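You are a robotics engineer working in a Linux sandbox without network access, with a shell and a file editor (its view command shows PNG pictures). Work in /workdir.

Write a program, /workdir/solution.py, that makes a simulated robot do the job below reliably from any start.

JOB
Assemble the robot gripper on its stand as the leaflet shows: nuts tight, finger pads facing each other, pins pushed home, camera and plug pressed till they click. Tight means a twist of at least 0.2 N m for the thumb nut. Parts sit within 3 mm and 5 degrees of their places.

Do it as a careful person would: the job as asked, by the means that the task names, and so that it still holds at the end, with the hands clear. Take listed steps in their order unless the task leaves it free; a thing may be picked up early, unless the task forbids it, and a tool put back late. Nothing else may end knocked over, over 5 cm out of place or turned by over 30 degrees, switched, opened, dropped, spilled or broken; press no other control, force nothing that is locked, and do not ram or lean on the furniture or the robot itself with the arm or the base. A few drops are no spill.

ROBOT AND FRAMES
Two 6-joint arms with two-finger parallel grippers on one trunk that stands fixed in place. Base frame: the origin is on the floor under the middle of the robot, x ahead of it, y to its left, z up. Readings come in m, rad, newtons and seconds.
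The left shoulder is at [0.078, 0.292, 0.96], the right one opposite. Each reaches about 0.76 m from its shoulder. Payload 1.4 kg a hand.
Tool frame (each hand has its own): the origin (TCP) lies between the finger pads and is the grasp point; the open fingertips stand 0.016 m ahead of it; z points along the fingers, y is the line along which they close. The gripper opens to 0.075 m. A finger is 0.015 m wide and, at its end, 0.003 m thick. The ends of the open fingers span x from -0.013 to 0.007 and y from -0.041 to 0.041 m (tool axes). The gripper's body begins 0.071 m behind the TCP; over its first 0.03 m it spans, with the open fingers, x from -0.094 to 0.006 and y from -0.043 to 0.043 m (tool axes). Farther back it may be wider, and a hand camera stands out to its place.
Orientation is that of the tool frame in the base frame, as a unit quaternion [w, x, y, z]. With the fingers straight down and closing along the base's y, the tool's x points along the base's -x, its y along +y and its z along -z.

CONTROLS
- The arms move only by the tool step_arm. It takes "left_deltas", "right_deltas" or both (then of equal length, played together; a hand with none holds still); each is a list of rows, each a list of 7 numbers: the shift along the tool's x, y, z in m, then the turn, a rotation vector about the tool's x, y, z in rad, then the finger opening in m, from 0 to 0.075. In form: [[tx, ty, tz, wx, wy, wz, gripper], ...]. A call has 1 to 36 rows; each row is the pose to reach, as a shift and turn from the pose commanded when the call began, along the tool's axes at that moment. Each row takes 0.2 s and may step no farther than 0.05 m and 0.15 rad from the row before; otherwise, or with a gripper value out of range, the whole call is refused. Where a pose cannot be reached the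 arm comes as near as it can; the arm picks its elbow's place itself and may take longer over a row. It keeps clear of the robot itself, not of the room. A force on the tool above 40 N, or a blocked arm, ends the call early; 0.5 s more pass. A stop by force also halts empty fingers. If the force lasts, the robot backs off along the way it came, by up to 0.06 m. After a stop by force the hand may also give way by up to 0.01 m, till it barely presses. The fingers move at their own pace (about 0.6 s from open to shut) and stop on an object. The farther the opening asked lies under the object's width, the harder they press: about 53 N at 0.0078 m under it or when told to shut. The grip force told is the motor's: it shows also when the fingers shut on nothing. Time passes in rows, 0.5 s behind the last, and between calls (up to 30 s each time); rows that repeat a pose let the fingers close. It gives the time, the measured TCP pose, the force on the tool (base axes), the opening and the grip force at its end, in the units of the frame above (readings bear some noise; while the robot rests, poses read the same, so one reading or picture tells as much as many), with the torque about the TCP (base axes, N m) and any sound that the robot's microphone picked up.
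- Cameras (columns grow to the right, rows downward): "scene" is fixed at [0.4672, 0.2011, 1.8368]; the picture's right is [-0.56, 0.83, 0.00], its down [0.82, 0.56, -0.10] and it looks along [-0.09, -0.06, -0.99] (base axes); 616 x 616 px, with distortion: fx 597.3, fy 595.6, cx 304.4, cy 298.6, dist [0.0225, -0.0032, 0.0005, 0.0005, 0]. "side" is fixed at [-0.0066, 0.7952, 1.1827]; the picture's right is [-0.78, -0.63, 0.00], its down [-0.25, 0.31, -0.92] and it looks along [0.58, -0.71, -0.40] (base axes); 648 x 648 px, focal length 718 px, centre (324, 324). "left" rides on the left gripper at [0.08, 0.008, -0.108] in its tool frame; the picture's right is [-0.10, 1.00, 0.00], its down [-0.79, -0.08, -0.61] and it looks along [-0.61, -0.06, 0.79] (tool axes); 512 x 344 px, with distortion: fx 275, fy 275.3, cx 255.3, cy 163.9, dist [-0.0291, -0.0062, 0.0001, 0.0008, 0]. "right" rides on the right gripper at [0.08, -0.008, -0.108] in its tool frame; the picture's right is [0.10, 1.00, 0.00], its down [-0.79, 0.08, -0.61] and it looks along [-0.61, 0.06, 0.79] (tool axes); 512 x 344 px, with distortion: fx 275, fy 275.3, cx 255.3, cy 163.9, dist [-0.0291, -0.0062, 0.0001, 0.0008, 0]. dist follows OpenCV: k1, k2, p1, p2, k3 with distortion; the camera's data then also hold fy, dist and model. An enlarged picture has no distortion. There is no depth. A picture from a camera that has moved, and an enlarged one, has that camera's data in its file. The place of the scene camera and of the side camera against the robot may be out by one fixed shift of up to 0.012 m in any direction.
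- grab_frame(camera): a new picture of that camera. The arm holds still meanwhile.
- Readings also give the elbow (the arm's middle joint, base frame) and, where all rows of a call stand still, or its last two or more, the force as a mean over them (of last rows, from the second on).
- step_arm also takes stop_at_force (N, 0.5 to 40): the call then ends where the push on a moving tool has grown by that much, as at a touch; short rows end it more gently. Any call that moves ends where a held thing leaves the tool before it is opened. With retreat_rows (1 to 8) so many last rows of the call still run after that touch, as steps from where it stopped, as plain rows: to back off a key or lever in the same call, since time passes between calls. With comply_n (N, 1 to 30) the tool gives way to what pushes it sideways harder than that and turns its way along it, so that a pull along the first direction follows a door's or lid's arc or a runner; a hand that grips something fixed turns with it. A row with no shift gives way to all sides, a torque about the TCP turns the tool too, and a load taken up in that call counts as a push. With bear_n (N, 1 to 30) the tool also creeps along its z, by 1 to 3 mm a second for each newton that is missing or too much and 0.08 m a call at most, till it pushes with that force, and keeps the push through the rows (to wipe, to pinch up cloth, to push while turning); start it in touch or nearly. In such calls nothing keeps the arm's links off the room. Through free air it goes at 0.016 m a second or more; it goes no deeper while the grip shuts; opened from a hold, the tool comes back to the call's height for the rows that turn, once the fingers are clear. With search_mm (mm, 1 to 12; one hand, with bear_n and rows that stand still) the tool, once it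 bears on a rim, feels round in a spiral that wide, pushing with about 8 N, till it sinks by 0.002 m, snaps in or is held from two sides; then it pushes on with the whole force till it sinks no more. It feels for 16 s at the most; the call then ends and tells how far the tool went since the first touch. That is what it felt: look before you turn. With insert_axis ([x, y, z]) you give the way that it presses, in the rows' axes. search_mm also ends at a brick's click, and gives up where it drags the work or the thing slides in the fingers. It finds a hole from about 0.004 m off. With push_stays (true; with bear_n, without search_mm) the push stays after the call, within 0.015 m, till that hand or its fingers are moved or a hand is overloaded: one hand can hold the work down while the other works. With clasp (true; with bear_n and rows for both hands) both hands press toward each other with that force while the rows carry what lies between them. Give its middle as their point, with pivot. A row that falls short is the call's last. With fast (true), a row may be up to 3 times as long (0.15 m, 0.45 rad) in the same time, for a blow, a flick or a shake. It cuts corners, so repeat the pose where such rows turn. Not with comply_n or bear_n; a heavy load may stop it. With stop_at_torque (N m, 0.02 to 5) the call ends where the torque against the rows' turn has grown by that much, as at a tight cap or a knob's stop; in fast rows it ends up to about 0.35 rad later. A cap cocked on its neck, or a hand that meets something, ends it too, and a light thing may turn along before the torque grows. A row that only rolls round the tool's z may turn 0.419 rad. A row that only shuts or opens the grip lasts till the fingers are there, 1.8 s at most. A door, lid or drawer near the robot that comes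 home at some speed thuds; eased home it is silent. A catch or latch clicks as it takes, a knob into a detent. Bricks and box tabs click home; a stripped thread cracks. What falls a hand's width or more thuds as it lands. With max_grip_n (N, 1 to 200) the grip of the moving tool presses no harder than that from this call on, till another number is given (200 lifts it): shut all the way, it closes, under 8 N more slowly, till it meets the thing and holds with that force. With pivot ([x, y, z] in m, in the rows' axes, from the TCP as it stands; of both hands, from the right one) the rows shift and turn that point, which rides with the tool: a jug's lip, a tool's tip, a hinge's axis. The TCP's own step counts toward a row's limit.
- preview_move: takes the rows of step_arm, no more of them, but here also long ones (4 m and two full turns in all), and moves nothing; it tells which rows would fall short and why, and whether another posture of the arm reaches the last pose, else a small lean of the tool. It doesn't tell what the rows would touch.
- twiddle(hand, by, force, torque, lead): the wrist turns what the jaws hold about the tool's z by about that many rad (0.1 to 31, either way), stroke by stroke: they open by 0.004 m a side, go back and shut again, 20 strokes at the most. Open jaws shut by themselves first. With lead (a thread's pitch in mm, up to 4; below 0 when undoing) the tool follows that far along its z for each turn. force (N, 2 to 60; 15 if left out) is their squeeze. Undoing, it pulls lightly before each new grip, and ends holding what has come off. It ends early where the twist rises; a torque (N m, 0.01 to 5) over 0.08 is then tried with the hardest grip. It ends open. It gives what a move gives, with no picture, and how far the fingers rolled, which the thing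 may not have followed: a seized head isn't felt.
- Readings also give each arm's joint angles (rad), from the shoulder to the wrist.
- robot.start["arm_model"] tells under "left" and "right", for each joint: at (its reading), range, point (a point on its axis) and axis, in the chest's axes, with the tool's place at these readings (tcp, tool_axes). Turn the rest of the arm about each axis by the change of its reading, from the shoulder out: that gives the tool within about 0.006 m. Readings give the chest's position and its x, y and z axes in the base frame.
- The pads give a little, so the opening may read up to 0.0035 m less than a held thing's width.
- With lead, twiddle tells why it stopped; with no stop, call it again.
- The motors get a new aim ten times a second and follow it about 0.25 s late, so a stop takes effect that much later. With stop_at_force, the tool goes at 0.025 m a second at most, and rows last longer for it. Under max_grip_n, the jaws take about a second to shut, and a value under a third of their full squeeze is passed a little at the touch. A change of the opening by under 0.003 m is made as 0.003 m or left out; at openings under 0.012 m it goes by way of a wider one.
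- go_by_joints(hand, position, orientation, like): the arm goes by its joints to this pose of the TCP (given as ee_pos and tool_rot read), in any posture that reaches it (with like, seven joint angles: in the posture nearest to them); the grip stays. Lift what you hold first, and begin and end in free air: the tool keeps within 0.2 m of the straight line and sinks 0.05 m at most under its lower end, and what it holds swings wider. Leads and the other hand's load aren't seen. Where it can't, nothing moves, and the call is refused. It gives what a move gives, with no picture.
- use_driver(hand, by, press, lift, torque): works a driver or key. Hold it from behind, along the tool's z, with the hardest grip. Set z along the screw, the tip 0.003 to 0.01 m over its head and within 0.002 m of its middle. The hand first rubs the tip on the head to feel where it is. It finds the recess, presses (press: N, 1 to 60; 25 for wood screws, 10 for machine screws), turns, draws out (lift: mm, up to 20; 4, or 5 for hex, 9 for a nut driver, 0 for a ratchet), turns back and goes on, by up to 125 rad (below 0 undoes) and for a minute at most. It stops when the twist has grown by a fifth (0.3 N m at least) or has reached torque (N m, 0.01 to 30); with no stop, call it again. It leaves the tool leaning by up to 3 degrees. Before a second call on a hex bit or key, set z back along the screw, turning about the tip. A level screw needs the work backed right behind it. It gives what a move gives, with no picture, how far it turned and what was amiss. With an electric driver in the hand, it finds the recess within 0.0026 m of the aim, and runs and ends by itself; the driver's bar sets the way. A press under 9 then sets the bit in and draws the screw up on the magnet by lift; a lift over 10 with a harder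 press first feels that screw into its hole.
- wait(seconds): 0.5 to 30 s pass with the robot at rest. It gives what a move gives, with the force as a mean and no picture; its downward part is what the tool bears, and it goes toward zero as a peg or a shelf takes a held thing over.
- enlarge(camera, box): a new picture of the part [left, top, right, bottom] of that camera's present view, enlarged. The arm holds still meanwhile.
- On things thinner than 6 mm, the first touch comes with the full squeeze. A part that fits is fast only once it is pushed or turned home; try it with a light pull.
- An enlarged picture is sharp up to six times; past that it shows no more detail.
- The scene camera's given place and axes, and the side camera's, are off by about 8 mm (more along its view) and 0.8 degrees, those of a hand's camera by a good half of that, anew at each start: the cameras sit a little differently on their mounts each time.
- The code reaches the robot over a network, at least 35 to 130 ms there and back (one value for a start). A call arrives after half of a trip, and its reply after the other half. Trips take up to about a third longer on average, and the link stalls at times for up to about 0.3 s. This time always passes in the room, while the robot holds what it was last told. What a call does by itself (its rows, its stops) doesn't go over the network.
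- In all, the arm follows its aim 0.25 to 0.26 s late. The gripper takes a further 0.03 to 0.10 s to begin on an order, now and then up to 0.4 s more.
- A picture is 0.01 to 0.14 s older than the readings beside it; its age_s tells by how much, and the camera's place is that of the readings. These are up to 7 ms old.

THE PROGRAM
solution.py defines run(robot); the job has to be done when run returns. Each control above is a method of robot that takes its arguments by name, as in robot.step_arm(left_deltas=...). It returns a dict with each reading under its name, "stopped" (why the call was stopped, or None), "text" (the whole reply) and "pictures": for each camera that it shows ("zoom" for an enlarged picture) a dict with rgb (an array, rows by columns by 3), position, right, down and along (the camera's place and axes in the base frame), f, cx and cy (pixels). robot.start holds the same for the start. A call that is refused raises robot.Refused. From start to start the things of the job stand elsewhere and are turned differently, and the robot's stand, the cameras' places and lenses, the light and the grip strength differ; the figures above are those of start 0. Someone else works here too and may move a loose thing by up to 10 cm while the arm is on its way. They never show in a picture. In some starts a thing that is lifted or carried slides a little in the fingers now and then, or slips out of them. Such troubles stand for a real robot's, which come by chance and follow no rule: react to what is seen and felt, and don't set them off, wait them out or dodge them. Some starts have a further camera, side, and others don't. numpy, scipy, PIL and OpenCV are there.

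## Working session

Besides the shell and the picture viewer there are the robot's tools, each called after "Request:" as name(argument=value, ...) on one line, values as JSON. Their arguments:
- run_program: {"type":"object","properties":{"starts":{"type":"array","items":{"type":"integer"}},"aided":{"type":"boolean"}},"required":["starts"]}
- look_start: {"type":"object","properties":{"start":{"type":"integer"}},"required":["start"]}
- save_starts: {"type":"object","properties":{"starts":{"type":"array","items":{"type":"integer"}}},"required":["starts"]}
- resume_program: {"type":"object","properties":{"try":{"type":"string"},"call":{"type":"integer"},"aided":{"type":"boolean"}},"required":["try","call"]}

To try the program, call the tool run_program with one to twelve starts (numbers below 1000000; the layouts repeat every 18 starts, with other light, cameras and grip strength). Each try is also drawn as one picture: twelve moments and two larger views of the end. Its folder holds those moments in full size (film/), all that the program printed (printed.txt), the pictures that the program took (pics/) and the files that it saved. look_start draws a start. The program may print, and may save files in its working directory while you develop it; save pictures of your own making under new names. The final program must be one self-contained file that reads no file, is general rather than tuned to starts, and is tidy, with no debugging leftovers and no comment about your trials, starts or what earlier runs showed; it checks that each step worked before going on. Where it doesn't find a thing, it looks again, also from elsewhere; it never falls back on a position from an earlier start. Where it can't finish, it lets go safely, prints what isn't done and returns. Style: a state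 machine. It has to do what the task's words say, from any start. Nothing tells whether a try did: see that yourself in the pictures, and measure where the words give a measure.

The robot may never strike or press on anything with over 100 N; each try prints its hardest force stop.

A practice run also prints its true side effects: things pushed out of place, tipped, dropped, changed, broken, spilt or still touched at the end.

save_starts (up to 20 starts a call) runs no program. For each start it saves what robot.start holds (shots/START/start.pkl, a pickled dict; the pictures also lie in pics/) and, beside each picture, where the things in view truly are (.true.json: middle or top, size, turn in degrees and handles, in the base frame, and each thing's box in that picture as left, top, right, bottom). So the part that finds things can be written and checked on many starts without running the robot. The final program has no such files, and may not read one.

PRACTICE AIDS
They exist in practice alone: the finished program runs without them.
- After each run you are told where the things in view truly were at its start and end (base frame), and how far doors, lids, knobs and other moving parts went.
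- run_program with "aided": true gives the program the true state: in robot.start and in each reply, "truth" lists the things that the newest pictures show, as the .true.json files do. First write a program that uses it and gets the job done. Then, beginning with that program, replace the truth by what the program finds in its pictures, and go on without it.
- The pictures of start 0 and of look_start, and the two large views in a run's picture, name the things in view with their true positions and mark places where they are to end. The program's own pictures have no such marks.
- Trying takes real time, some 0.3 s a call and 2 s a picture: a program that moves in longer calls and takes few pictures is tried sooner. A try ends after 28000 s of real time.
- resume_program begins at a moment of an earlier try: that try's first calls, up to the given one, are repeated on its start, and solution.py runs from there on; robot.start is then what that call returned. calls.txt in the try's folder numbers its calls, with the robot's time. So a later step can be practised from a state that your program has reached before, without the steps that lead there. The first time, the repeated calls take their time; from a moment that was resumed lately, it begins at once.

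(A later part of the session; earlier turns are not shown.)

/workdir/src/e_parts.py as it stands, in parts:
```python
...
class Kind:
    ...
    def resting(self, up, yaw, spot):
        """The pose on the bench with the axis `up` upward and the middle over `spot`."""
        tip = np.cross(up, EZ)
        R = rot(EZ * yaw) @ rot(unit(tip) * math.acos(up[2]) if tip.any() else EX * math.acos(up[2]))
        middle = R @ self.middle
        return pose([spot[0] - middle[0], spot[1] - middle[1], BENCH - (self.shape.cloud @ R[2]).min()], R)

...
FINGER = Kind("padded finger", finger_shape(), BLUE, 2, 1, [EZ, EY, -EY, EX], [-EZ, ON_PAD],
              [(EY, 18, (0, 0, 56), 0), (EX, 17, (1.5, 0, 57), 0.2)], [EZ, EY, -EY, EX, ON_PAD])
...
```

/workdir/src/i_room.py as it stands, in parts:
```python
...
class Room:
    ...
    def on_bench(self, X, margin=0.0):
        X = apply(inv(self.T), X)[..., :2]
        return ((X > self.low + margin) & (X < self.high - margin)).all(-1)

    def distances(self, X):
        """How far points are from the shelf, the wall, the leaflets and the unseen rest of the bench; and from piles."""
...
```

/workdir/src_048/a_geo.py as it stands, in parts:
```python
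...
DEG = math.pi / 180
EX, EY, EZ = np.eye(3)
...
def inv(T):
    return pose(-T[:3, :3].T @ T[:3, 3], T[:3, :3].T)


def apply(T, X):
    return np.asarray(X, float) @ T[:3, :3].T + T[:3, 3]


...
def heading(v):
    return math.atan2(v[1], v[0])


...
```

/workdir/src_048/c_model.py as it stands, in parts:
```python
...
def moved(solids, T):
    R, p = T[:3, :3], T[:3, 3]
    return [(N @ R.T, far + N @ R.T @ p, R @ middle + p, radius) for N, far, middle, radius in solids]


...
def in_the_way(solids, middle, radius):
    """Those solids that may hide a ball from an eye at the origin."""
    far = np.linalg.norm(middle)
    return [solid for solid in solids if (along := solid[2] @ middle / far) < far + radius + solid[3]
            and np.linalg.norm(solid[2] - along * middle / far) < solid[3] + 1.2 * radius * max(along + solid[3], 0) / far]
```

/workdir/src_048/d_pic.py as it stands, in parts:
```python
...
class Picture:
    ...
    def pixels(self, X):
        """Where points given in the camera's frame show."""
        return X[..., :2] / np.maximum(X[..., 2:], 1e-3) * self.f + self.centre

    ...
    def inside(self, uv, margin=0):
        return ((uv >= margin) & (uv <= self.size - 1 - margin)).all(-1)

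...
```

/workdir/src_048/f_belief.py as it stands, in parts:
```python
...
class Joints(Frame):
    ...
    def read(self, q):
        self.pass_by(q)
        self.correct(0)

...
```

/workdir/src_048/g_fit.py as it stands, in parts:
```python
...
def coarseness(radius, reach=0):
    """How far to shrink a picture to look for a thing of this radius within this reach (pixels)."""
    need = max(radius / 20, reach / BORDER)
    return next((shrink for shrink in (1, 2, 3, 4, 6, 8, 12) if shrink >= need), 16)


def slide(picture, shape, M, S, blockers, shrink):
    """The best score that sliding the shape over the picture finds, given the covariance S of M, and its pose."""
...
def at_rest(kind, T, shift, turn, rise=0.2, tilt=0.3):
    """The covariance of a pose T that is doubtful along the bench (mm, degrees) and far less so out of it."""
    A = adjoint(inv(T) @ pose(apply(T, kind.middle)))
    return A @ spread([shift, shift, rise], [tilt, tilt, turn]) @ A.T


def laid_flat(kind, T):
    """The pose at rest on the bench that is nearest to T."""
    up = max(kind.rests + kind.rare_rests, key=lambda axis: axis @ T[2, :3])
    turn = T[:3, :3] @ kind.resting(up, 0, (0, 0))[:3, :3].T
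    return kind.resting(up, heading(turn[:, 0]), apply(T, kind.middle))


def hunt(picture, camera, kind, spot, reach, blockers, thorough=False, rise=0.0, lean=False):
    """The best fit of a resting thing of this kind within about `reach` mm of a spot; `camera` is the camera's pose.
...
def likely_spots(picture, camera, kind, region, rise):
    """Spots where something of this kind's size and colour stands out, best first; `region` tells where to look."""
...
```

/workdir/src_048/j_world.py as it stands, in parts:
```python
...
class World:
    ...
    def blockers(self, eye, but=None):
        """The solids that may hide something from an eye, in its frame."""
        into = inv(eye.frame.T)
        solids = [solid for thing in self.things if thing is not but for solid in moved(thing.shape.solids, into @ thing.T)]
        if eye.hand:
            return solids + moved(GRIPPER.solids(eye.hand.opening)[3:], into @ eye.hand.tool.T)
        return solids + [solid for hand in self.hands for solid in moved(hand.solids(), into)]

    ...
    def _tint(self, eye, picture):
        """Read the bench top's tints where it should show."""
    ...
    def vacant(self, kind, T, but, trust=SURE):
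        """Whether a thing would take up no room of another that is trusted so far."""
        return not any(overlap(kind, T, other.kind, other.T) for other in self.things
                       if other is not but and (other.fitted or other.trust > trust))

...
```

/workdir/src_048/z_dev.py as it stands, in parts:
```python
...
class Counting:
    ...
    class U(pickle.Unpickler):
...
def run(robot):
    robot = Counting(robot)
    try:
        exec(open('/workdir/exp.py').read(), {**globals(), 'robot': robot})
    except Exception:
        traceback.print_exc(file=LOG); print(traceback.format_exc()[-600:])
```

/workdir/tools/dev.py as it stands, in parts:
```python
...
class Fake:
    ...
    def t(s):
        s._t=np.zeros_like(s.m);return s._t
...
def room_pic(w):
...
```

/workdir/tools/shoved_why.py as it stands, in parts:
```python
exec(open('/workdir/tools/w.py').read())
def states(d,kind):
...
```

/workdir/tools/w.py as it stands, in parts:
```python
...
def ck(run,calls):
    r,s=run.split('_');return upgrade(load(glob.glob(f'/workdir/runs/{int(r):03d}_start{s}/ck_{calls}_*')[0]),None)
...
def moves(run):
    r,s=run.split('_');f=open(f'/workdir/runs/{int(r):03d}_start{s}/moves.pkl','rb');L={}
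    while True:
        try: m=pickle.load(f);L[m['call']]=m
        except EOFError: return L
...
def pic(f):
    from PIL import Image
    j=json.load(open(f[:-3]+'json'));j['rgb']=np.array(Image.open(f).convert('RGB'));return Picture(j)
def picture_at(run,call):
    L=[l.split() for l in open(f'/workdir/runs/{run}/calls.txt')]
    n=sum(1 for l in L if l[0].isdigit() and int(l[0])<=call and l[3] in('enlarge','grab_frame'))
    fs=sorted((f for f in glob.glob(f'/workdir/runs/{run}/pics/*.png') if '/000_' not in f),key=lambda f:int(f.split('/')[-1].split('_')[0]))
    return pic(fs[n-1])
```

```bash
cd /workdir; grep -v "fit#" runs/052_start181/log.txt | grep -v "  mv " | grep -v route | cut -c1-200 | head -120; ls runs/052_start181/ck*
```

```text
[0|0] STATE find_stand
[11|14] cand scene stand 0.54 [0.485 0.002]
[12|15] STATE survey
[17|20] cand scene bracket 0.75 [ 0.38  -0.141]
[23|26] cand scene body 0.57 [0.459 0.181]
[43|43] cand scene plate 0.73 [0.351 0.201] | tray 0.61 [0.537 0.203] | plate 0.44 [0.684 0.192] | plate 0.35 [ 0.627 -0.408]
[52|51] cand scene 
[60|57] cand scene pin 0.83 [ 0.485 -0.136] | pin 0.78 [ 0.501 -0.201]
[82|74] cand scene nut 0.82 [ 0.349 -0.304] | nut 0.75 [ 0.571 -0.016] | holder 0.49 [ 0.507 -0.245]
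[90|81] cand scene plug 0.45 [ 0.571 -0.334]
[101|93] cand scene finger 0.47 [0.362 0.308]
[119|107] cand left camera 0.60 [0.536 0.069]
[125|112] cand left 
[142|126] cand left 
[148|130] cand left 
[164|141] cand left 
[170|145] cand left finger 0.39 [0.661 0.358]
[190|161] cand right 
[201|171] cand right 
[216|184] cand right 
[216|184] STATE choose
[229|195] cand scene 
[229|196] STATE find
[238|211] cand scene finger 0.34 [ 0.399 -0.078] | finger 0.34 [ 0.337 -0.113]
[244|219] examine padded finger 0.19 sur 8 0.33 [  26.9  -30.    15.6  -10.  -100.5   15.3]
[259|232] cand right 
[259|236] cand right 
[261|245] cand right 
[275|256] cand right 
[275|258] cand right 
[276|263] cand right 
[294|283] cand left 
[300|292] cand left finger 0.63 [0.534 0.196] | finger 0.43 [0.52  0.255]
[306|300] cand left finger 0.39 [0.479 0.248]
[310|305] examine padded finger 0.05 sur 1 0.43 [  -8.2   24.2  101.7 -141.   110.4   -8.6]
[315|310] examine padded finger 0.14 sur 2 0.34 [-19.9   7.2  65.3 171.1   2.2  17.5]
[332|329] cand right finger 0.38 [ 0.33  -0.168]
[333|336] cand right 
[335|341] cand right 
[345|351] cand right 
[347|358] cand right 
[348|363] cand right 
[357|380] cand scene finger 0.34 [ 0.337 -0.113]
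[364|388] examine padded finger 0.06 sur 0 0.27 [  41.3  -10.3   17.1   -4.1 -107.1    2.6]
[379|403] cand right 
[380|409] cand right 
[383|416] cand right 
[398|431] cand right 
[398|435] cand right finger 0.31 [ 0.409 -0.201]
[402|442] examine padded finger 0.13 sur 1 0.17 [   1.1   -0.2   68.5  125.5 -128.5    8.8]
[414|456] cand right finger 0.34 [0.319 0.209]
[420|467] examine padded finger 0.10 sur 11 0.26 [ 17.2 -19.6   0.6  -4.1 -17.6   8.9]
[441|488] cand right finger 0.54 [ 0.291 -0.163]
[446|493] examine padded finger 0.05 sur 2 0.10 [  0.2 -17.6   1.    1.8   0.1  -0.2]
[461|507] cand right finger 0.80 [ 0.391 -0.186] | finger 0.33 [0.319 0.305]
[466|511] examine padded finger 0.08 sur 1 0.24 [ 43.3  13.   64.4  71.4 -86.9 -73.8]
[476|528] cand scene finger 0.35 [ 0.399 -0.078] | finger 0.34 [ 0.378 -0.189]
[482|534] examine padded finger 0.09 sur 8 0.33 [ 42.7   7.6   3.4 -15.1 -99.2  23.3]
[502|554] cand left 
[504|560] cand left 
[509|567] cand left 
[524|580] cand left finger 0.21 [ 0.385 -0.07 ]
[524|584] cand left finger 0.30 [ 0.347 -0.111]
[527|593] cand left 
[532|599] examine padded finger 0.15 sur 2 0.15 [ 0.   0.1 -0.1  0.1 -0.  -0. ]
[547|611] cand left finger 0.80 [ 0.63  -0.124]
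[555|620] examine padded finger 0.20 sur 2 0.43 [ 3.2 -5.1  1.1  7.1  5.2 17. ]
[556|621] STATE choose
[570|632] cand scene 
[570|632] STATE find
[579|648] cand scene 
[596|666] cand left 
[602|676] cand left 
[608|688] cand left 
[625|699] examine wrist camera 0.65 sur 1 0.67 [  -0.1   -0.1    0.    -0.8   -0.9 -179.9]
[625|699] STATE choose
[635|706] STATE find
[642|714] examine padded finger 0.20 sur 2 0.27 [12.1 -2.2 -1.1 -8.9 -0.3 38. ]
[651|728] cand scene finger 0.35 [ 0.399 -0.078]
[657|733] examine padded finger 0.16 sur 15 0.34 [  28.5  -21.3   27.8  -15.4 -111.4   20.8]
[671|744] cand right 
[671|748] cand right 
[673|756] cand right 
[685|762] wider 0.35 0.69 [ 0.  -0.3 -0.2 -0.1  0.  -0. ]
[687|766] cand right 
[687|768] cand right finger 0.34 [ 0.375 -0.198]
[691|773] examine padded finger 0.10 sur 9 0.18 [  0.5   5.8  -8.5  19.9   0.6 178.1]
[710|790] cand left finger 0.59 [0.709 0.366]
[746|821] cand right 
[746|825] cand right finger 0.40 [0.336 0.208]
[754|835] examine padded finger 0.14 sur 1 0.29 [  -1.2  -23.8   68.4  128.7 -124.6   -3.1]
[772|851] cand right 
[773|857] cand right finger 0.36 [ 0.408 -0.192] | finger 0.34 [ 0.42  -0.122]
[779|862] examine padded finger 0.08 sur 1 0.19 [  5.9  -2.    5.9   6.4  -4.7 -82. ]
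[788|871] cand right finger 0.20 [0.522 0.107]
[790|877] cand right 
[793|885] cand right 
[810|900] cand right 
[815|909] cand right 
[820|917] cand right 
[832|928] cand right 
[832|933] cand right 
[835|942] cand right 
[844|955] cand scene 
[862|971] cand left 
[868|980] cand left finger 0.52 [ 0.437 -0.147]
[874|987] examine padded finger 0.12 sur 8 0.16 [  1.1   0.1  62.5 178.5 -17.    0.3]
[889|1000] cand right finger 0.30 [ 0.379 -0.69 ] | finger 0.25 [ 0.383 -0.073]
[889|1004] cand right finger 0.26 [ 0.397 -0.079] | finger 0.22 [ 0.322 -0.137]
[891|1012] cand right 
[894|1016] examine padded finger 0.21 sur 1 0.43 [   1.9   -4.5   67.9 -102.1  135.4   10. ]
[898|1020] examine padded finger 0.08 sur 1 0.13 [-12.8  -3.5   1.6   4.5  11.6  52.2]
[903|1026] examine padded finger 0.20 sur 2 0.15 [-1.1 -0.5 -4.7 -3.3  5.8 -1. ]
[918|1041] cand left finger 0.87 [ 0.632 -0.124]
[926|1048] examine padded finger 0.19 sur 1 0.20 [   5.1    1.1   69.5 -175.2  -40.7    1.1]
[937|1060] cand right finger 0.37 [ 0.494 -0.374] | finger 0.33 [ 0.401 -0.562] | finger 0.28 [ 0.291 -0.494]
[943|1068] cand right 
[947|1075] cand right 
[952|1081] examine padded finger 0.10 sur 3 0.22 [  5.9  -8.6  59.6 165.9 -56.2 -32.1]
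[958|1092] cand right finger 0.26 [ 0.54  -0.449]
runs/052_start181/ck_216_choose.pkl
runs/052_start181/ck_556_choose.pkl
runs/052_start181/ck_625_choose.pkl
runs/052_start181/ck_963_choose.pkl
runs/052_start181/ck_963_end.pkl
```

```bash
cd /workdir; export OMP_NUM_THREADS=1; cat > /tmp/a.py <<'E'
exec(open('/workdir/tools/w.py').read())
from PIL import Image
job=ck('52_181',216);w=job.world
X=np.array([0.585,0.045+0.0,0.754])
print(apply(inv(w.room.T),X), w.room.distances(X[None]), w.stand.middle)
L=[l.split() for l in open('/workdir/runs/052_start181/calls.txt')]
calls=[int(l[0]) for l in L if l[0].isdigit() and l[3]=='grab_frame']
fs=sorted((f for f in glob.glob('/workdir/runs/052_start181/pics/*.png') if '/000_' not in f and 'zoom' not in f),key=lambda f:int(f.split('/')[-1].split('_')[0]))
tiles=[]
for f in fs:
    p=pic(f);C=apply(inv(p.told),X[None]);uv=p.pixels(C)
    if C[0,2]>0 and p.inside(uv,15).all():
        r=int(p.f*0.09/C[0,2]);u,v=uv[0].astype(int)
        im=np.pad(np.array(Image.open(f).convert('RGB')),((200,200),(200,200),(0,0)))[v+200-r:v+200+r,u+200-r:u+200+r]
        im=cv2.resize(im,(200,200),interpolation=cv2.INTER_CUBIC);cv2.putText(im,f.split('/')[-1][:-4],(2,12),0,0.45,(255,255,0),1);tiles.append(im)
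print(len(tiles));tiles=tiles[:30];tiles+=[tiles[0]*0]*(-len(tiles)%6)
Image.fromarray(np.vstack([np.hstack(tiles[k:k+6]) for k in range(0,len(tiles),6)])).save('v/b.png')
Image.fromarray(room_pic(w)).save('v/a.png')
E
python3 /tmp/a.py
```

```text
[-0.045  0.099  0.034] (array([0.038]), array([0.02])) [0.485 0.002 0.762]
56
```

View /workdir/v/b.png

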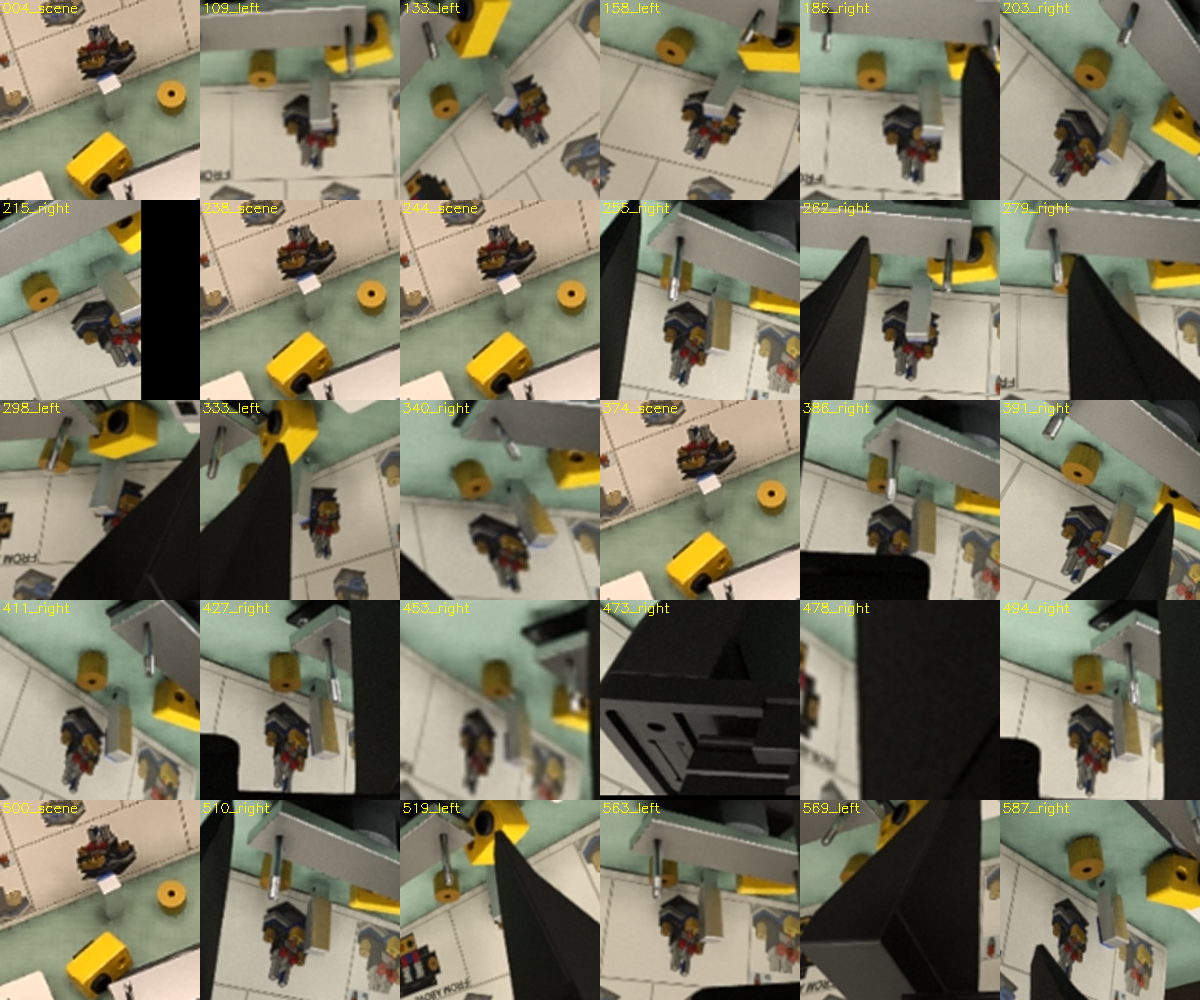

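View /workdir/v/a.png

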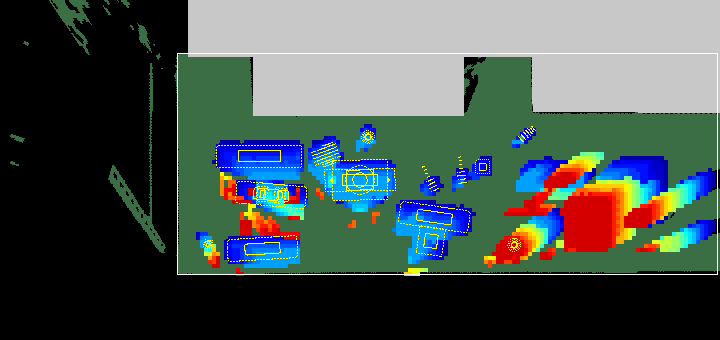

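```bash
cd /workdir; cat src/d_pic.py
```

```text
# ---------------------------------------------------------------- pictures

BORDER = 30


def ramp(x, low, high):
    return np.clip((x - low) / (high - low), 0, 1)


def tints(rgb):
    """How green, how warm and how light each colour value is."""
    logs = np.log(rgb + 6)
    return logs[..., 1] - (logs[..., 0] + logs[..., 2]) / 2, logs[..., 0] - logs[..., 2], rgb.mean(-1)


def colour_shares(rgb, table):
    """How much each colour value looks like each of COLOURS, given the tints of the bench top."""
    green, warm, light = tints(rgb)
    fade = light / (light + 6)
    green, warm = green - (table[0] - 0.1) * fade, warm - (table[1] + 0.06) * fade
    hue = green / warm.clip(0.1)
    top = ramp(green, 0.035, 0.06) * ramp(green, 0.4, 0.25) * ramp(light, 12, 25)
    top = top * ramp(warm - green, 0.04, -0.04) * ramp(warm, -0.45, -0.3)
    gold = ramp(warm, 0.12, 0.35) * ramp(hue, 0.12, 0.22)
    red = ramp(warm, 0.25, 0.5) * ramp(hue, -0.12, -0.28)
    orange = ramp(warm, 0.45, 0.75) * ramp(hue, 0.24, 0.14) * ramp(hue, -0.26, -0.14)
    plain = (1 - top) * ramp(np.abs(warm), 0.5, 0.3)
    return np.stack([top, ramp(-warm, 0.35, 0.6), red, gold, np.maximum(gold, 0.6 * ramp(light, 215, 240)), orange,
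                     plain * ramp(light / table[2], 0.4, 0.8), plain * ramp(light / table[2], 1.05, 0.7),
                     np.maximum(plain, 0.5 * top)])


class Picture:
    """A picture without distortion. Pixel (0, 0) is the middle of the first pixel."""

    def __init__(self, shot):
        rgb = np.ascontiguousarray(shot["rgb"])
        self.f, self.centre = float(shot["f"]), np.array([shot["cx"], shot["cy"]], float) - 0.5
        self.size = np.array(rgb.shape[1::-1])
        if any(shot.get("dist", ())):
            given = np.array([[self.f, 0, self.centre[0]], [0, shot["fy"], self.centre[1]], [0, 0, 1]])
            wanted = np.array([[self.f, 0, self.centre[0]], [0, self.f, self.centre[1]], [0, 0, 1]])
            maps = cv2.initUndistortRectifyMap(given, np.array(shot["dist"], float), None, wanted,
                                               tuple(int(n) for n in self.size), cv2.CV_32FC1)
            rgb = cv2.remap(rgb, *maps, cv2.INTER_CUBIC, borderMode=cv2.BORDER_REPLICATE)
        U, _, V = np.linalg.svd(np.array([shot["right"], shot["down"], shot["along"]]).T)
        self.told = pose(shot["position"], U @ V)
        self.raw = rgb  #dev
        self.rgb = cv2.GaussianBlur(rgb.astype(np.float32), (0, 0), 0.6)
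        self.table = [0.11, -0.03, 155.0]
        self._maps = {}

    def read_table(self, spots):
        """Take the bench top's tints from pixels of which most show it, if there are enough."""
        spots = spots[self.inside(spots, 2)]
        if len(spots) < 60:
            return
        green, warm, light = tints(self.sample(spots[:, None], cv2.blur(self.rgb, (5, 5)))[:, 0])
        likely = (light > 50) & (green > 0.02) & (green < 0.3) & (np.abs(warm) < 0.45)
        if likely.sum() >= max(50, 0.3 * len(spots)):
            likely &= green > np.percentile(green[likely], 70) - 0.04
            self.table = [float(np.median(tint[likely])) for tint in (green, warm, light)]

    def pixels(self, X):
        """Where points given in the camera's frame show."""
        return X[..., :2] / np.maximum(X[..., 2:], 1e-3) * self.f + self.centre

    def ray(self, uv):
        uv = (np.asarray(uv, float) - self.centre) / self.f
        return np.concatenate([uv, np.ones_like(uv[..., :1])], -1)

    def inside(self, uv, margin=0):
        return ((uv >= margin) & (uv <= self.size - 1 - margin)).all(-1)

    def sample(self, uv, image=None):
        flat = uv.reshape(len(uv), -1, 2).astype(np.float32)
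        image = self.rgb if image is None else image
        out = cv2.remap(image, flat, None, cv2.INTER_LINEAR, borderMode=cv2.BORDER_REPLICATE)
        return out.reshape(uv.shape[:-1] + image.shape[2:])

    def maps(self, shrink):
        """At 1 / shrink of the size, with a border: a map for each colour, then for edges in six directions."""
        if shrink not in self._maps:
            small = cv2.resize(self.rgb, None, fx=1 / shrink, fy=1 / shrink, interpolation=cv2.INTER_AREA)
            logs = np.log(small + 15)
            light = logs.mean(2, keepdims=True)
            both = np.concatenate([light, 1.5 * (logs - light)], 2)
            gx, gy = cv2.Sobel(both, cv2.CV_32F, 1, 0) / 4, cv2.Sobel(both, cv2.CV_32F, 0, 1) / 4
            xx, xy, yy = (gx * gx).sum(2), (gx * gy).sum(2), (gy * gy).sum(2)
            strength = (xx + yy) / (xx + yy + 0.15 ** 2) / (xx + yy + 1e-9)
            edges = [cv2.GaussianBlur(strength * ((xx - yy) * math.cos(2 * a) + 2 * xy * math.sin(2 * a)), (0, 0), 0.7)
                     for a in np.arange(6) * math.pi / 6]
            maps = np.concatenate([colour_shares(small, self.table), edges]).astype(np.float32)
            self._maps[shrink] = np.pad(maps, ((0, 0), (BORDER, BORDER), (BORDER, BORDER)))
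        return self._maps[shrink]


class Sight:
    """One shape as one picture should show it, for its pose M in the camera's frame."""

    def __init__(self, picture, shape, M, blockers=(), spacing=3.0):
        self.picture, self.shape = picture, shape
        self.eye = inv(M)[:3, 3]
        self.blockers = moved(blockers, inv(M))
        self.scale = picture.f / max(apply(M, shape.rows[::20, :3].mean(0))[2], 0.05)
        skip = max(int(spacing / (shape.step * MM * self.scale)), 1)
        X, tangent, across, kind, colour, weight = visible_edges(shape, self.eye, self.blockers, skip)
        C = apply(M, X)
        keep = (C[:, 2] > 0.02) & picture.inside(picture.pixels(C), 3)
        self.framed = keep.mean() if len(keep) else 0.0
        self.X, self.kind, self.colour, self.weight = X[keep], kind[keep], colour[keep], weight[keep]
        self.tangent, self.across = tangent[keep], across[keep]
        self.length = skip * shape.step * MM
        self.found = None

    def project(self, M):
        """Pixels of the edge samples, and the edges' outward normals in the picture."""
        C = apply(M, self.X)
        uv = self.picture.pixels(C)
        along = self.picture.pixels(C + 1e-4 * self.tangent @ M[:3, :3].T) - uv
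        out = self.picture.pixels(C + 1e-4 * self.across @ M[:3, :3].T) - uv
        n = along[:, ::-1] * [1, -1]
        n *= np.sign((n * out).sum(1, keepdims=True)) / (np.linalg.norm(n, axis=1, keepdims=True) + 1e-12)
        return uv, n

    def paint(self, M):
        """Pixels on the faces that show, and the colours that they should have."""
        faces = self.shape.faces
        view = self.eye - faces[:, :3]
        faces = faces[(faces[:, 3:6] * view).sum(1) > 0.2 * np.linalg.norm(view, axis=1)]
        faces = faces[::max(len(faces) // 150, 1)]
        faces = faces[~hidden(faces[:, :3] + faces[:, 3:6] * 0.4 * MM, self.eye, self.shape.solids + self.blockers)]
        spots = self.picture.pixels(apply(M, faces[:, :3]))
        shown = self.picture.inside(spots)
        return spots[shown], faces[shown, 6].astype(int)

    def likeness(self, M):
        """How well the colours fit, each colour that shows counting about alike."""
        spots, tint = self.paint(M)
        if not len(spots):
            return 0.0
        share = colour_shares(self.picture.sample(spots[:, None])[:, 0], self.picture.table)[tint, np.arange(len(tint))]
        weight = 1 / np.sqrt(np.bincount(tint)[tint] + 4) * np.where(tint == METAL, 0.5, 1)
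        return float(share @ weight / weight.sum())

    def motion(self, M):
        """For each sample: how its two pixel numbers change with a small shift and turn of the shape."""
        C = apply(M, self.X)
        rows = np.concatenate([np.broadcast_to(np.eye(2), (len(C), 2, 2)), -C[:, :2, None] / C[:, 2:, None]], 2)
        push = rows * self.picture.f / C[:, 2:, None] @ M[:3, :3]
        return np.concatenate([push, np.cross(self.X[:, None], push)], 2)

    def probes(self, M, shrink):
        """Places, map numbers and weights whose weighted sum of map values tells how well the shape fits."""
        uv, n = self.project(M)
        way = np.round(np.arctan2(n[:, 1], n[:, 0]) / (math.pi / 6)).astype(int) % 6
        spots, tint = self.paint(M)
        rim = (self.kind == OUTLINE) & (self.colour != METAL)
        return (np.vstack([uv, spots, uv[rim] + n[rim] * 2.0 * shrink]),
                np.concatenate([way + len(COLOURS), tint, self.colour[rim]]),
                np.concatenate([1.5 * self.weight / max(self.weight.sum(), 1),
                                np.full(len(spots), 0.6 / max(len(spots), 1)),
                                np.full(rim.sum(), -0.4 / max(len(uv), 1))]))

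    def look(self, M, reach):
        """Look for picture edges up to `reach` pixels to both sides of each sample."""
        uv, n = self.project(M)
        if not len(uv):
            self.found = uv, n, np.zeros((0, 1)), np.zeros((0, 1))
            return
        steps = np.arange(-int(reach) - 4, int(reach) + 5)
        line = uv[:, None] + steps[:, None] * n[:, None]
        side = n[:, None, ::-1] * [1, -1]
        profile = sum(self.picture.sample(line + k * side) for k in (-1.5, 0, 1.5)) / 3
        change = profile[:, 2:] - profile[:, :-2]
        mean = cv2.blur(profile, (9, 1))[:, 1:-1] + 15
        tone = mean / np.linalg.norm(mean, axis=2, keepdims=True)
        lighter = (change * tone).sum(2)
        tinted = (change * change).sum(2) - lighter ** 2
        power = np.sqrt(lighter ** 2 + 4 * tinted.clip(0)) / np.linalg.norm(mean, axis=2)
        before, here, after = power[:, 2:-4], power[:, 3:-3], power[:, 4:-2]
        offset = steps[4:-4] + 0.5 * (before - after) / np.minimum(before - 2 * here + after, -1e-6)
        merit = here ** 2 / (here ** 2 + 0.07 ** 2) * (1 + 0.5 * here.clip(0, 0.6)) / 1.3
        shares = colour_shares(profile, self.picture.table)
        share = shares[self.colour, np.arange(len(uv))]
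        inner, outer = share[:, 2:-6], share[:, 6:-2]
        outline, mark = (self.kind == OUTLINE)[:, None], (self.kind == MARK)[:, None]
        leaves_table = (shares[TABLE, :, 7:-1] - shares[TABLE, :, 1:-7]).clip(0) * outline * ramp(here, 0.015, 0.04)
        merit = (merit + 0.75 * (1 - merit) * leaves_table) * ((here > before) & (here >= after))
        vivid = ((self.colour > TABLE) & (self.colour < WHITE))[:, None]
        plain = ((self.colour == WHITE) | (self.colour == BLACK))[:, None]
        merit = merit * np.where(outline & vivid, (0.15 + 0.85 * inner) * (1 - 0.6 * outer), 1)
        merit = merit * np.where(outline & plain, (0.4 + 0.6 * inner) * (1 - 0.4 * outer), 1)
        merit = merit * np.where(mark & (lighter[:, 3:-3] < 0), 0.3, 1) * self.picture.inside(line[:, 4:-4], 2)
        best = np.argsort(-merit, 1)[:, :4]
        self.found = uv, n, np.take_along_axis(offset, best, 1).clip(-99, 99), np.take_along_axis(merit, best, 1)

    def misses(self, M, width):
        """For each sample: how far the likeliest picture edge lies from it (pixels), and its weight."""
        uv, n, offset, merit = self.found
        miss = offset - ((self.picture.pixels(apply(M, self.X)) - uv) * n).sum(1, keepdims=True)
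        weight = merit / (1 + (miss / width) ** 2) ** 2
        pick = weight.argmax(1)[:, None]
        return np.take_along_axis(miss, pick, 1)[:, 0], np.take_along_axis(weight, pick, 1)[:, 0]

    def support(self, M, width):
        """The share of the edges that the picture bears out."""
        return float(self.misses(M, width)[1] @ self.weight / max(self.weight.sum(), 1)) if len(self.X) else 0.0

    def equations(self, M, width):
        """Normal equations for a small shift and turn of the shape in its own frame."""
        if len(self.X) < 4:
            return np.zeros((6, 6)), np.zeros(6)
        miss, weight = self.misses(M, width)
        J = (self.found[1][:, :, None] * self.motion(M)).sum(1)
        noise = (0.15 * MM * self.scale) ** 2 + 0.3 ** 2 + (0.25 * width) ** 2
        weight = weight * self.weight / noise * min(self.length / (6 * MM), 1)
        return (J * weight[:, None]).T @ J, J.T @ (weight * miss)


def nudge(T, d):
    """The pose T shifted and turned by the six numbers d in its own frame."""
    return T @ pose(d[:3], rot(d[3:6]))


def adjoint(T):
    """Carries a small motion given in the frame T over to T's parent frame."""
    R, (x, y, z) = T[:3, :3], T[:3, 3]
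    A = np.zeros((6, 6))
    A[:3, :3] = A[3:, 3:] = R
    A[:3, 3:] = np.array([[0, -z, y], [z, 0, -x], [-y, x, 0]]) @ R
    return A


def shift_scores(picture, probes, reach, shrink):
    """The score of a set of probes for each shift of the picture within `reach` steps of `shrink` pixels."""
    maps = picture.maps(shrink)
    uv, layer, weight = probes
    at = np.round((uv + 0.5) / shrink - 0.5).astype(int) + BORDER - reach
    good = (at >= 0).all(1) & (at[:, 0] < maps.shape[2] - 2 * reach) & (at[:, 1] < maps.shape[1] - 2 * reach)
    windows = np.lib.stride_tricks.sliding_window_view(maps, (2 * reach + 1,) * 2, (1, 2))
    return np.tensordot(weight[good].astype(np.float32), windows[layer[good], at[good, 1], at[good, 0]], 1)
```

```bash
cd /workdir; export OMP_NUM_THREADS=1; cat > /tmp/a.py <<'E'
exec(open('/workdir/tools/w.py').read())
job=ck('52_181',216);w=job.world
X=np.array([0.585,0.037,0.754])
fs=sorted((f for f in glob.glob('/workdir/runs/052_start181/pics/*.png') if '/000_' not in f and 'zoom' not in f),key=lambda f:int(f.split('/')[-1].split('_')[0]))
n=0
for f in fs:
    p=pic(f);C=apply(inv(p.told),X[None]);uv=p.pixels(C)
    if C[0,2]>0 and p.inside(uv,15).all():
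        eye=w.scene if 'scene' in f else w.eyes[w.hands['right' in f]]
        p.table=eye.table;cam=w.scene.frame.T if 'scene' in f else p.told
        t0=time.time()
        fit=hunt(p,cam,FINGER,X,30,[],False)
        sp=likely_spots(p,cam,FINGER,lambda X:w.room.on_bench(X,0.002),0.0)
        d=np.linalg.norm((sp-X)[:,:2],axis=1)
        T=fit and cam@fit.M
        print(f.split('/')[-1],f'dist {C[0,2]:.2f}',fit and f'merit {fit.merit:.2f} sup {fit.support:.2f} like {fit.likeness:.2f} at {apply(T,FINGER.middle).round(3)} up {T[2,:3].round(1)} yaw {heading(T[:3,0])/DEG:.0f}',len(sp),'nearest',[(int(k),round(d[k]*1e3)) for k in np.argsort(d)[:2]],f'{time.time()-t0:.1f}s')
        n+=1
        if n>30: break
E
python3 /tmp/a.py
```

```text
004_scene.png dist 1.43 merit 0.35 sup 0.40 like 0.81 at [0.613 0.055 0.729] up [ 0.  1. -0.] yaw -8 127 nearest [(9, 25), (47, 37)] 0.3s
109_left.png dist 0.49 merit 0.42 sup 0.57 like 0.55 at [0.576 0.06  0.754] up [0. 0. 1.] yaw -2 127 nearest [(82, 24), (66, 35)] 0.2s
133_left.png dist 0.43 merit 0.29 sup 0.35 like 0.69 at [0.609 0.034 0.729] up [-0. -1.  0.] yaw -29 96 nearest [(21, 18), (31, 37)] 0.2s
158_left.png dist 0.39 merit 0.26 sup 0.30 like 0.74 at [0.601 0.038 0.729] up [ 0. -1. -0.] yaw -38 85 nearest [(68, 25), (42, 34)] 0.2s
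185_right.png dist 0.48 merit 0.32 sup 0.38 like 0.77 at [0.618 0.038 0.729] up [ 0. -1.  0.] yaw -5 107 nearest [(49, 16), (51, 42)] 0.2s
203_right.png dist 0.38 merit 0.29 sup 0.36 like 0.65 at [0.633 0.055 0.729] up [ 0. -1.  0.] yaw -24 64 nearest [(23, 15), (39, 28)] 0.2s
215_right.png dist 0.34 merit 0.29 sup 0.34 like 0.78 at [0.61  0.028 0.729] up [ 0. -1.  0.] yaw -4 91 nearest [(69, 15), (47, 19)] 0.2s
238_scene.png dist 1.43 merit 0.34 sup 0.39 like 0.80 at [0.614 0.055 0.729] up [ 0.  1. -0.] yaw -8 125 nearest [(7, 25), (43, 37)] 0.2s
244_scene.png dist 1.43 merit 0.34 sup 0.38 like 0.79 at [0.614 0.055 0.729] up [ 0.  1. -0.] yaw -7 123 nearest [(9, 25), (49, 37)] 0.2s
255_right.png dist 0.36 merit 0.27 sup 0.52 like 0.19 at [0.592 0.026 0.729] up [ 1. -0.  0.] yaw -61 61 nearest [(48, 25), (49, 37)] 0.2s
262_right.png dist 0.38 merit 0.31 sup 0.43 like 0.51 at [0.574 0.005 0.729] up [ 0. -1.  0.] yaw -95 81 nearest [(27, 13), (65, 41)] 0.2s
279_right.png dist 0.39 merit 0.32 sup 0.50 like 0.39 at [0.608 0.016 0.729] up [-0. -1. -0.] yaw -67 85 nearest [(68, 11), (79, 30)] 0.2s
298_left.png dist 0.38 merit 0.32 sup 0.39 like 0.72 at [0.602 0.07  0.729] up [-0.  1.  0.] yaw 37 54 nearest [(31, 68), (40, 69)] 0.2s
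333_left.png dist 0.37 merit 0.29 sup 0.43 like 0.46 at [0.605 0.017 0.729] up [-0. -1. -0.] yaw -129 71 nearest [(30, 43), (70, 46)] 0.2s
340_right.png dist 0.53 merit 0.36 sup 0.41 like 0.79 at [0.63  0.067 0.729] up [-0. -1. -0.] yaw -5 119 nearest [(113, 28), (39, 39)] 0.2s
374_scene.png dist 1.43 merit 0.34 sup 0.39 like 0.79 at [0.614 0.055 0.729] up [ 0.  1. -0.] yaw -8 128 nearest [(9, 25), (48, 37)] 0.2s
386_right.png dist 0.40 merit 0.31 sup 0.53 like 0.33 at [0.571 0.012 0.729] up [1. 0. 0.] yaw 140 47 nearest [(43, 32), (45, 64)] 0.2s
391_right.png dist 0.31 merit 0.31 sup 0.46 like 0.48 at [0.594 0.07  0.755] up [-0.  0.  1.] yaw 1 69 nearest [(57, 11), (22, 28)] 0.2s
411_right.png dist 0.42 merit 0.29 sup 0.45 like 0.43 at [0.592 0.084 0.754] up [0. 0. 1.] yaw 95 63 nearest [(39, 38), (14, 57)] 0.2s
427_right.png dist 0.38 merit 0.36 sup 0.48 like 0.56 at [0.528 0.042 0.729] up [-0.  1.  0.] yaw 138 43 nearest [(41, 40), (25, 66)] 0.2s
453_right.png dist 0.70 merit 0.31 sup 0.44 like 0.52 at [0.602 0.022 0.754] up [-0.  0.  1.] yaw 61 99 nearest [(61, 53), (14, 59)] 0.2s
473_right.png dist 0.38 merit 0.27 sup 0.31 like 0.77 at [0.607 0.072 0.73 ] up [0. 1. 0.] yaw 76 22 nearest [(21, 102), (18, 116)] 0.2s
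478_right.png dist 0.71 merit 0.35 sup 0.50 like 0.52 at [0.626 0.037 0.729] up [-0.  1.  0.] yaw 152 78 nearest [(57, 199), (62, 224)] 0.2s
494_right.png dist 0.41 merit 0.34 sup 0.48 like 0.54 at [0.55  0.064 0.754] up [ 0. -0.  1.] yaw 43 47 nearest [(45, 42), (44, 61)] 0.2s
500_scene.png dist 1.43 merit 0.34 sup 0.38 like 0.80 at [0.614 0.055 0.729] up [ 0.  1. -0.] yaw -7 130 nearest [(7, 25), (48, 37)] 0.2s
510_right.png dist 0.37 merit 0.30 sup 0.57 like 0.20 at [0.597 0.029 0.729] up [ 1.  0. -0.] yaw 96 61 nearest [(44, 23), (51, 32)] 0.2s
519_left.png dist 0.36 merit 0.31 sup 0.46 like 0.45 at [0.612 0.017 0.729] up [ 0.  1. -0.] yaw -122 74 nearest [(38, 24), (62, 27)] 0.2s
563_left.png dist 0.39 merit 0.36 sup 0.52 like 0.49 at [0.588 0.055 0.754] up [-0.  0.  1.] yaw 17 65 nearest [(47, 15), (55, 54)] 0.2s
569_left.png dist 0.38 merit 0.21 sup 0.27 like 0.63 at [0.586 0.025 0.754] up [ 0. -0.  1.] yaw -48 63 nearest [(12, 52), (53, 75)] 0.2s
587_right.png dist 0.32 merit 0.31 sup 0.48 like 0.40 at [0.585 0.061 0.754] up [ 0. -0.  1.] yaw 13 47 nearest [(23, 13), (12, 24)] 0.2s
602_scene.png dist 1.43 merit 0.33 sup 0.37 like 0.78 at [0.614 0.055 0.729] up [ 0.  1. -0.] yaw -7 112 nearest [(9, 25), (45, 37)] 0.3s
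```

```bash
cd /workdir; for d in runs/*_start*; do s=${d##*start}; if [ $((s%18)) -eq 1 ] && [ -f $d/log.txt ]; then echo $d $(grep -c . $d/log.txt); grep "cand.*finger" $d/log.txt | head -4 | cut -c1-160; grep -m3 "STATE find$" $d/log.txt; fi; done 2>/dev/null | tail -60; ls shots | wc -l; ls shots | tr '\n' ' '
```

```text
runs/034_start1 1658
[52|57] cand scene finger 0.61 [0.348 0.312]
[104|93] cand left finger 0.43 [0.65  0.368]
[123|106] cand right finger 0.22 [ 0.37  -0.075]
[138|119] cand right finger 0.51 [0.575 0.043] | finger 0.39 [0.324 0.341]
[252|244] STATE find
runs/039_start55 1947
[88|149] cand scene finger 0.77 [0.364 0.303] | finger 0.48 [0.592 0.032]
[213|315] STATE find
[338|559] STATE find
runs/047_start145 2447
[96|174] cand scene finger 0.83 [0.355 0.299] | finger 0.64 [0.582 0.032]
[177|277] STATE find
[281|561] STATE find
[397|709] STATE find
runs/048_start163 2358
[99|158] cand scene finger 0.50 [0.367 0.292]
[158|242] cand left finger 0.43 [0.674 0.346] | finger 0.37 [0.66  0.338]
[205|310] cand right finger 0.55 [0.59  0.021]
[995|2619] cand left finger 0.63 [0.407 0.213] | finger 0.40 [0.354 0.356]
[224|334] STATE find
[409|904] STATE find
[749|1979] STATE find
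runs/052_start181 754
[101|93] cand scene finger 0.47 [0.362 0.308]
[170|145] cand left finger 0.39 [0.661 0.358]
[238|211] cand scene finger 0.34 [ 0.399 -0.078] | finger 0.34 [ 0.337 -0.113]
[300|292] cand left finger 0.63 [0.534 0.196] | finger 0.43 [0.52  0.255]
[229|196] STATE find
[570|632] STATE find
[635|706] STATE find
18
0 1 10 11 12 13 14 15 16 17 2 3 4 5 6 7 8 9 
```

```bash
cd /workdir; export OMP_NUM_THREADS=1; cat > /tmp/views.py <<'E'
exec(open('/workdir/tools/w.py').read())
def whole_views(run,job,upto=10**9):
    w=job.world;r,s=run.split('_');d=f'/workdir/runs/{int(r):03d}_start{s}'
    L=[l.split() for l in open(d+'/calls.txt')];L=[l for l in L if l[0].isdigit() and l[3] in('enlarge','grab_frame')]
    fs=sorted((f for f in glob.glob(d+'/pics/*.png') if '/000_' not in f),key=lambda f:int(f.split('/')[-1].split('_')[0]))
    mv=moves(run)
    for l,f in zip(L,fs):
        c=int(l[0])
        if l[3]!='grab_frame' or c>upto or c<12: continue
        p=pic(f)
        if 'scene' in f: eye=w.scene
        else:
            h=w.hands['right' in f];eye=w.eyes[h];m=mv[max(k for k in mv if k<c and mv[k]['hand']==h.name)]
            h.joints.read(m['q']);h.opening=m['o']
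        w._tint(eye,p)
        yield c,eye,p
E
cat > /tmp/a.py <<'E'
exec(open('/tmp/views.py').read())
job=ck('52_181',625);w=job.world;room=w.room
X=np.array([0.585,0.037,0.754]);X2=np.array([0.359,0.304,0.754])
kind=FINGER
def scan(eye,p):
    cam=eye.frame.T;cells=room.cells[::20,::20].reshape(-1,3);spots=apply(room.T,cells)
    spots=spots[room.on_bench(spots,-0.01)&(room.distances(spots+EZ*0.03)[0]>-0.02)]
    spots=spots[p.inside(p.pixels(apply(inv(cam),spots+EZ*0.03)),5)]
    bl=w.blockers(eye) if eye.hand else [s for t in w.things for s in moved(t.shape.solids,inv(cam)@t.T)];out=[]
    for spot in spots:
        b=in_the_way(bl,apply(inv(cam),spot),0.06)
        shrink=coarseness(kind.radius*p.f/np.linalg.norm(cam[:3,3]-spot)*1.2)
        best=(0,None)
        for yaw in np.arange(12)*30*DEG:
            T=kind.resting(EZ,yaw,spot);s,M=slide(p,kind.shape,inv(cam)@T,at_rest(kind,T,20,0.1),b,shrink)
            if s>best[0]: best=(s,laid_flat(kind,cam@M))
        if best[1] is not None: out.append(best)
    out.sort(key=lambda e:-e[0]);keep=[]
    for s,T in out:
        if all(np.linalg.norm(T[:3,3]-U[:3,3])>0.015 for _,U in keep) and room.distances(apply(T,kind.shape.cloud[::9]))[0].min()>-0.01 and w.vacant(kind,T,None): keep.append((s,T))
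    return keep
n=0
for c,eye,p in whole_views('52_181',job,620):
    C=apply(inv(eye.frame.T),X[None])
    if not (C[0,2]>0 and p.inside(p.pixels(C),15).all()): continue
    t0=time.time();keep=scan(eye,p)
    d=np.array([np.linalg.norm((T[:3,3]-X)[:2]) for _,T in keep]);k=d.argmin()
    print(c,eye.name,f'{C[0,2]:.2f} n {len(keep)} rank {k} off {d[k]*1e3:.0f} score {keep[k][0]:.2f} yaw {heading(keep[k][1][:3,0])/DEG:.0f} top',[(round(s,2),*T[:2,3].round(2)) for s,T in keep[:1]],f'{time.time()-t0:.1f}s',flush=True)
    n+=1
    if n>22: break
E
python3 /tmp/a.py | sed 's/np.float64//g'
```

```text
Traceback (most recent call last):
  File "/tmp/a.py", line 23, in <module>
    for c,eye,p in whole_views('52_181',job,620):
                   ~~~~~~~~~~~^^^^^^^^^^^^^^^^^^
  File "<string>", line 14, in whole_views
AttributeError: property 'opening' of 'Hand' object has no setter
```

```bash
cd /workdir; export OMP_NUM_THREADS=1; grep -n "def opening" -B1 -A3 src/h_hand.py; sed -i "s/;h.opening=m\['o'\]//" /tmp/views.py; python3 /tmp/a.py | sed 's/np.float64//g'
```

```text
112-    @property
113:    def opening(self):
114-        return self.reply[self.name + "_opening"]
115-
116-    @property
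104 left 0.50 n 85 rank 9 off 6 score 0.94 yaw 0 top [(1.69, (0.59), (0.13))] 3.2s
127 left 0.42 n 80 rank 54 off 5 score 0.69 yaw -0 top [(1.56, (0.44), (-0.55))] 2.8s
150 left 0.41 n 28 rank 11 off 3 score 0.83 yaw 0 top [(1.53, (0.49), (0.37))] 1.6s
175 right 0.47 n 71 rank 3 off 24 score 1.53 yaw -90 top [(1.7, (0.68), (-0.21))] 2.8s
192 right 0.39 n 44 rank 28 off 4 score 0.70 yaw 30 top [(1.84, (0.41), (0.39))] 1.8s
226 scene 1.44 n 79 rank 47 off 38 score 0.76 yaw -60 top [(1.38, (0.47), (-0.29))] 3.1s
231 scene 1.44 n 76 rank 40 off 35 score 0.76 yaw -60 top [(1.31, (0.46), (0.24))] 3.1s
241 right 0.37 n 54 rank 18 off 4 score 1.01 yaw 30 top [(1.8, (0.6), (-0.05))] 2.2s
247 right 0.37 n 50 rank 9 off 5 score 0.94 yaw -60 top [(1.94, (0.72), (0.24))] 2.0s
263 right 0.39 n 61 rank 34 off 8 score 0.71 yaw -60 top [(1.35, (0.6), (-0.22))] 2.2s
280 left 0.40 n 34 rank 8 off 4 score 0.97 yaw 30 top [(1.73, (0.55), (0.15))] 1.7s
313 left 0.38 n 65 rank 2 off 4 score 1.55 yaw -60 top [(1.64, (0.58), (0.01))] 2.5s
319 right 0.51 n 61 rank 24 off 0 score 0.79 yaw 60 top [(1.45, (0.59), (-0.45))] 2.7s
350 scene 1.44 n 74 rank 38 off 38 score 0.75 yaw -60 top [(1.24, (0.32), (0.37))] 3.2s
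361 right 0.40 n 54 rank 16 off 4 score 1.12 yaw 30 top [(1.88, (0.61), (-0.08))] 2.4s
366 right 0.32 n 40 rank 12 off 4 score 0.92 yaw -0 top [(1.78, (0.58), (0.08))] 1.9s
385 right 0.42 n 54 rank 23 off 4 score 0.89 yaw 30 top [(1.97, (0.56), (0.24))] 2.4s
400 right 0.38 n 44 rank 10 off 20 score 1.06 yaw 60 top [(1.59, (0.45), (0.04))] 1.9s
424 right 0.70 n 79 rank 21 off 4 score 0.96 yaw -0 top [(1.57, (0.42), (-0.11))] 3.1s
444 right 0.39 n 34 rank 7 off 63 score 1.01 yaw 30 top [(1.75, (0.4), (-0.12))] 1.5s
448 right 0.70 n 70 rank 6 off 62 score 1.71 yaw 150 top [(1.88, (0.37), (0.27))] 3.1s
464 right 0.40 n 55 rank 16 off 7 score 0.86 yaw 90 top [(1.65, (0.64), (-0.23))] 2.4s
469 scene 1.44 n 76 rank 42 off 38 score 0.76 yaw -60 top [(1.25, (0.32), (0.37))] 3.3s
```

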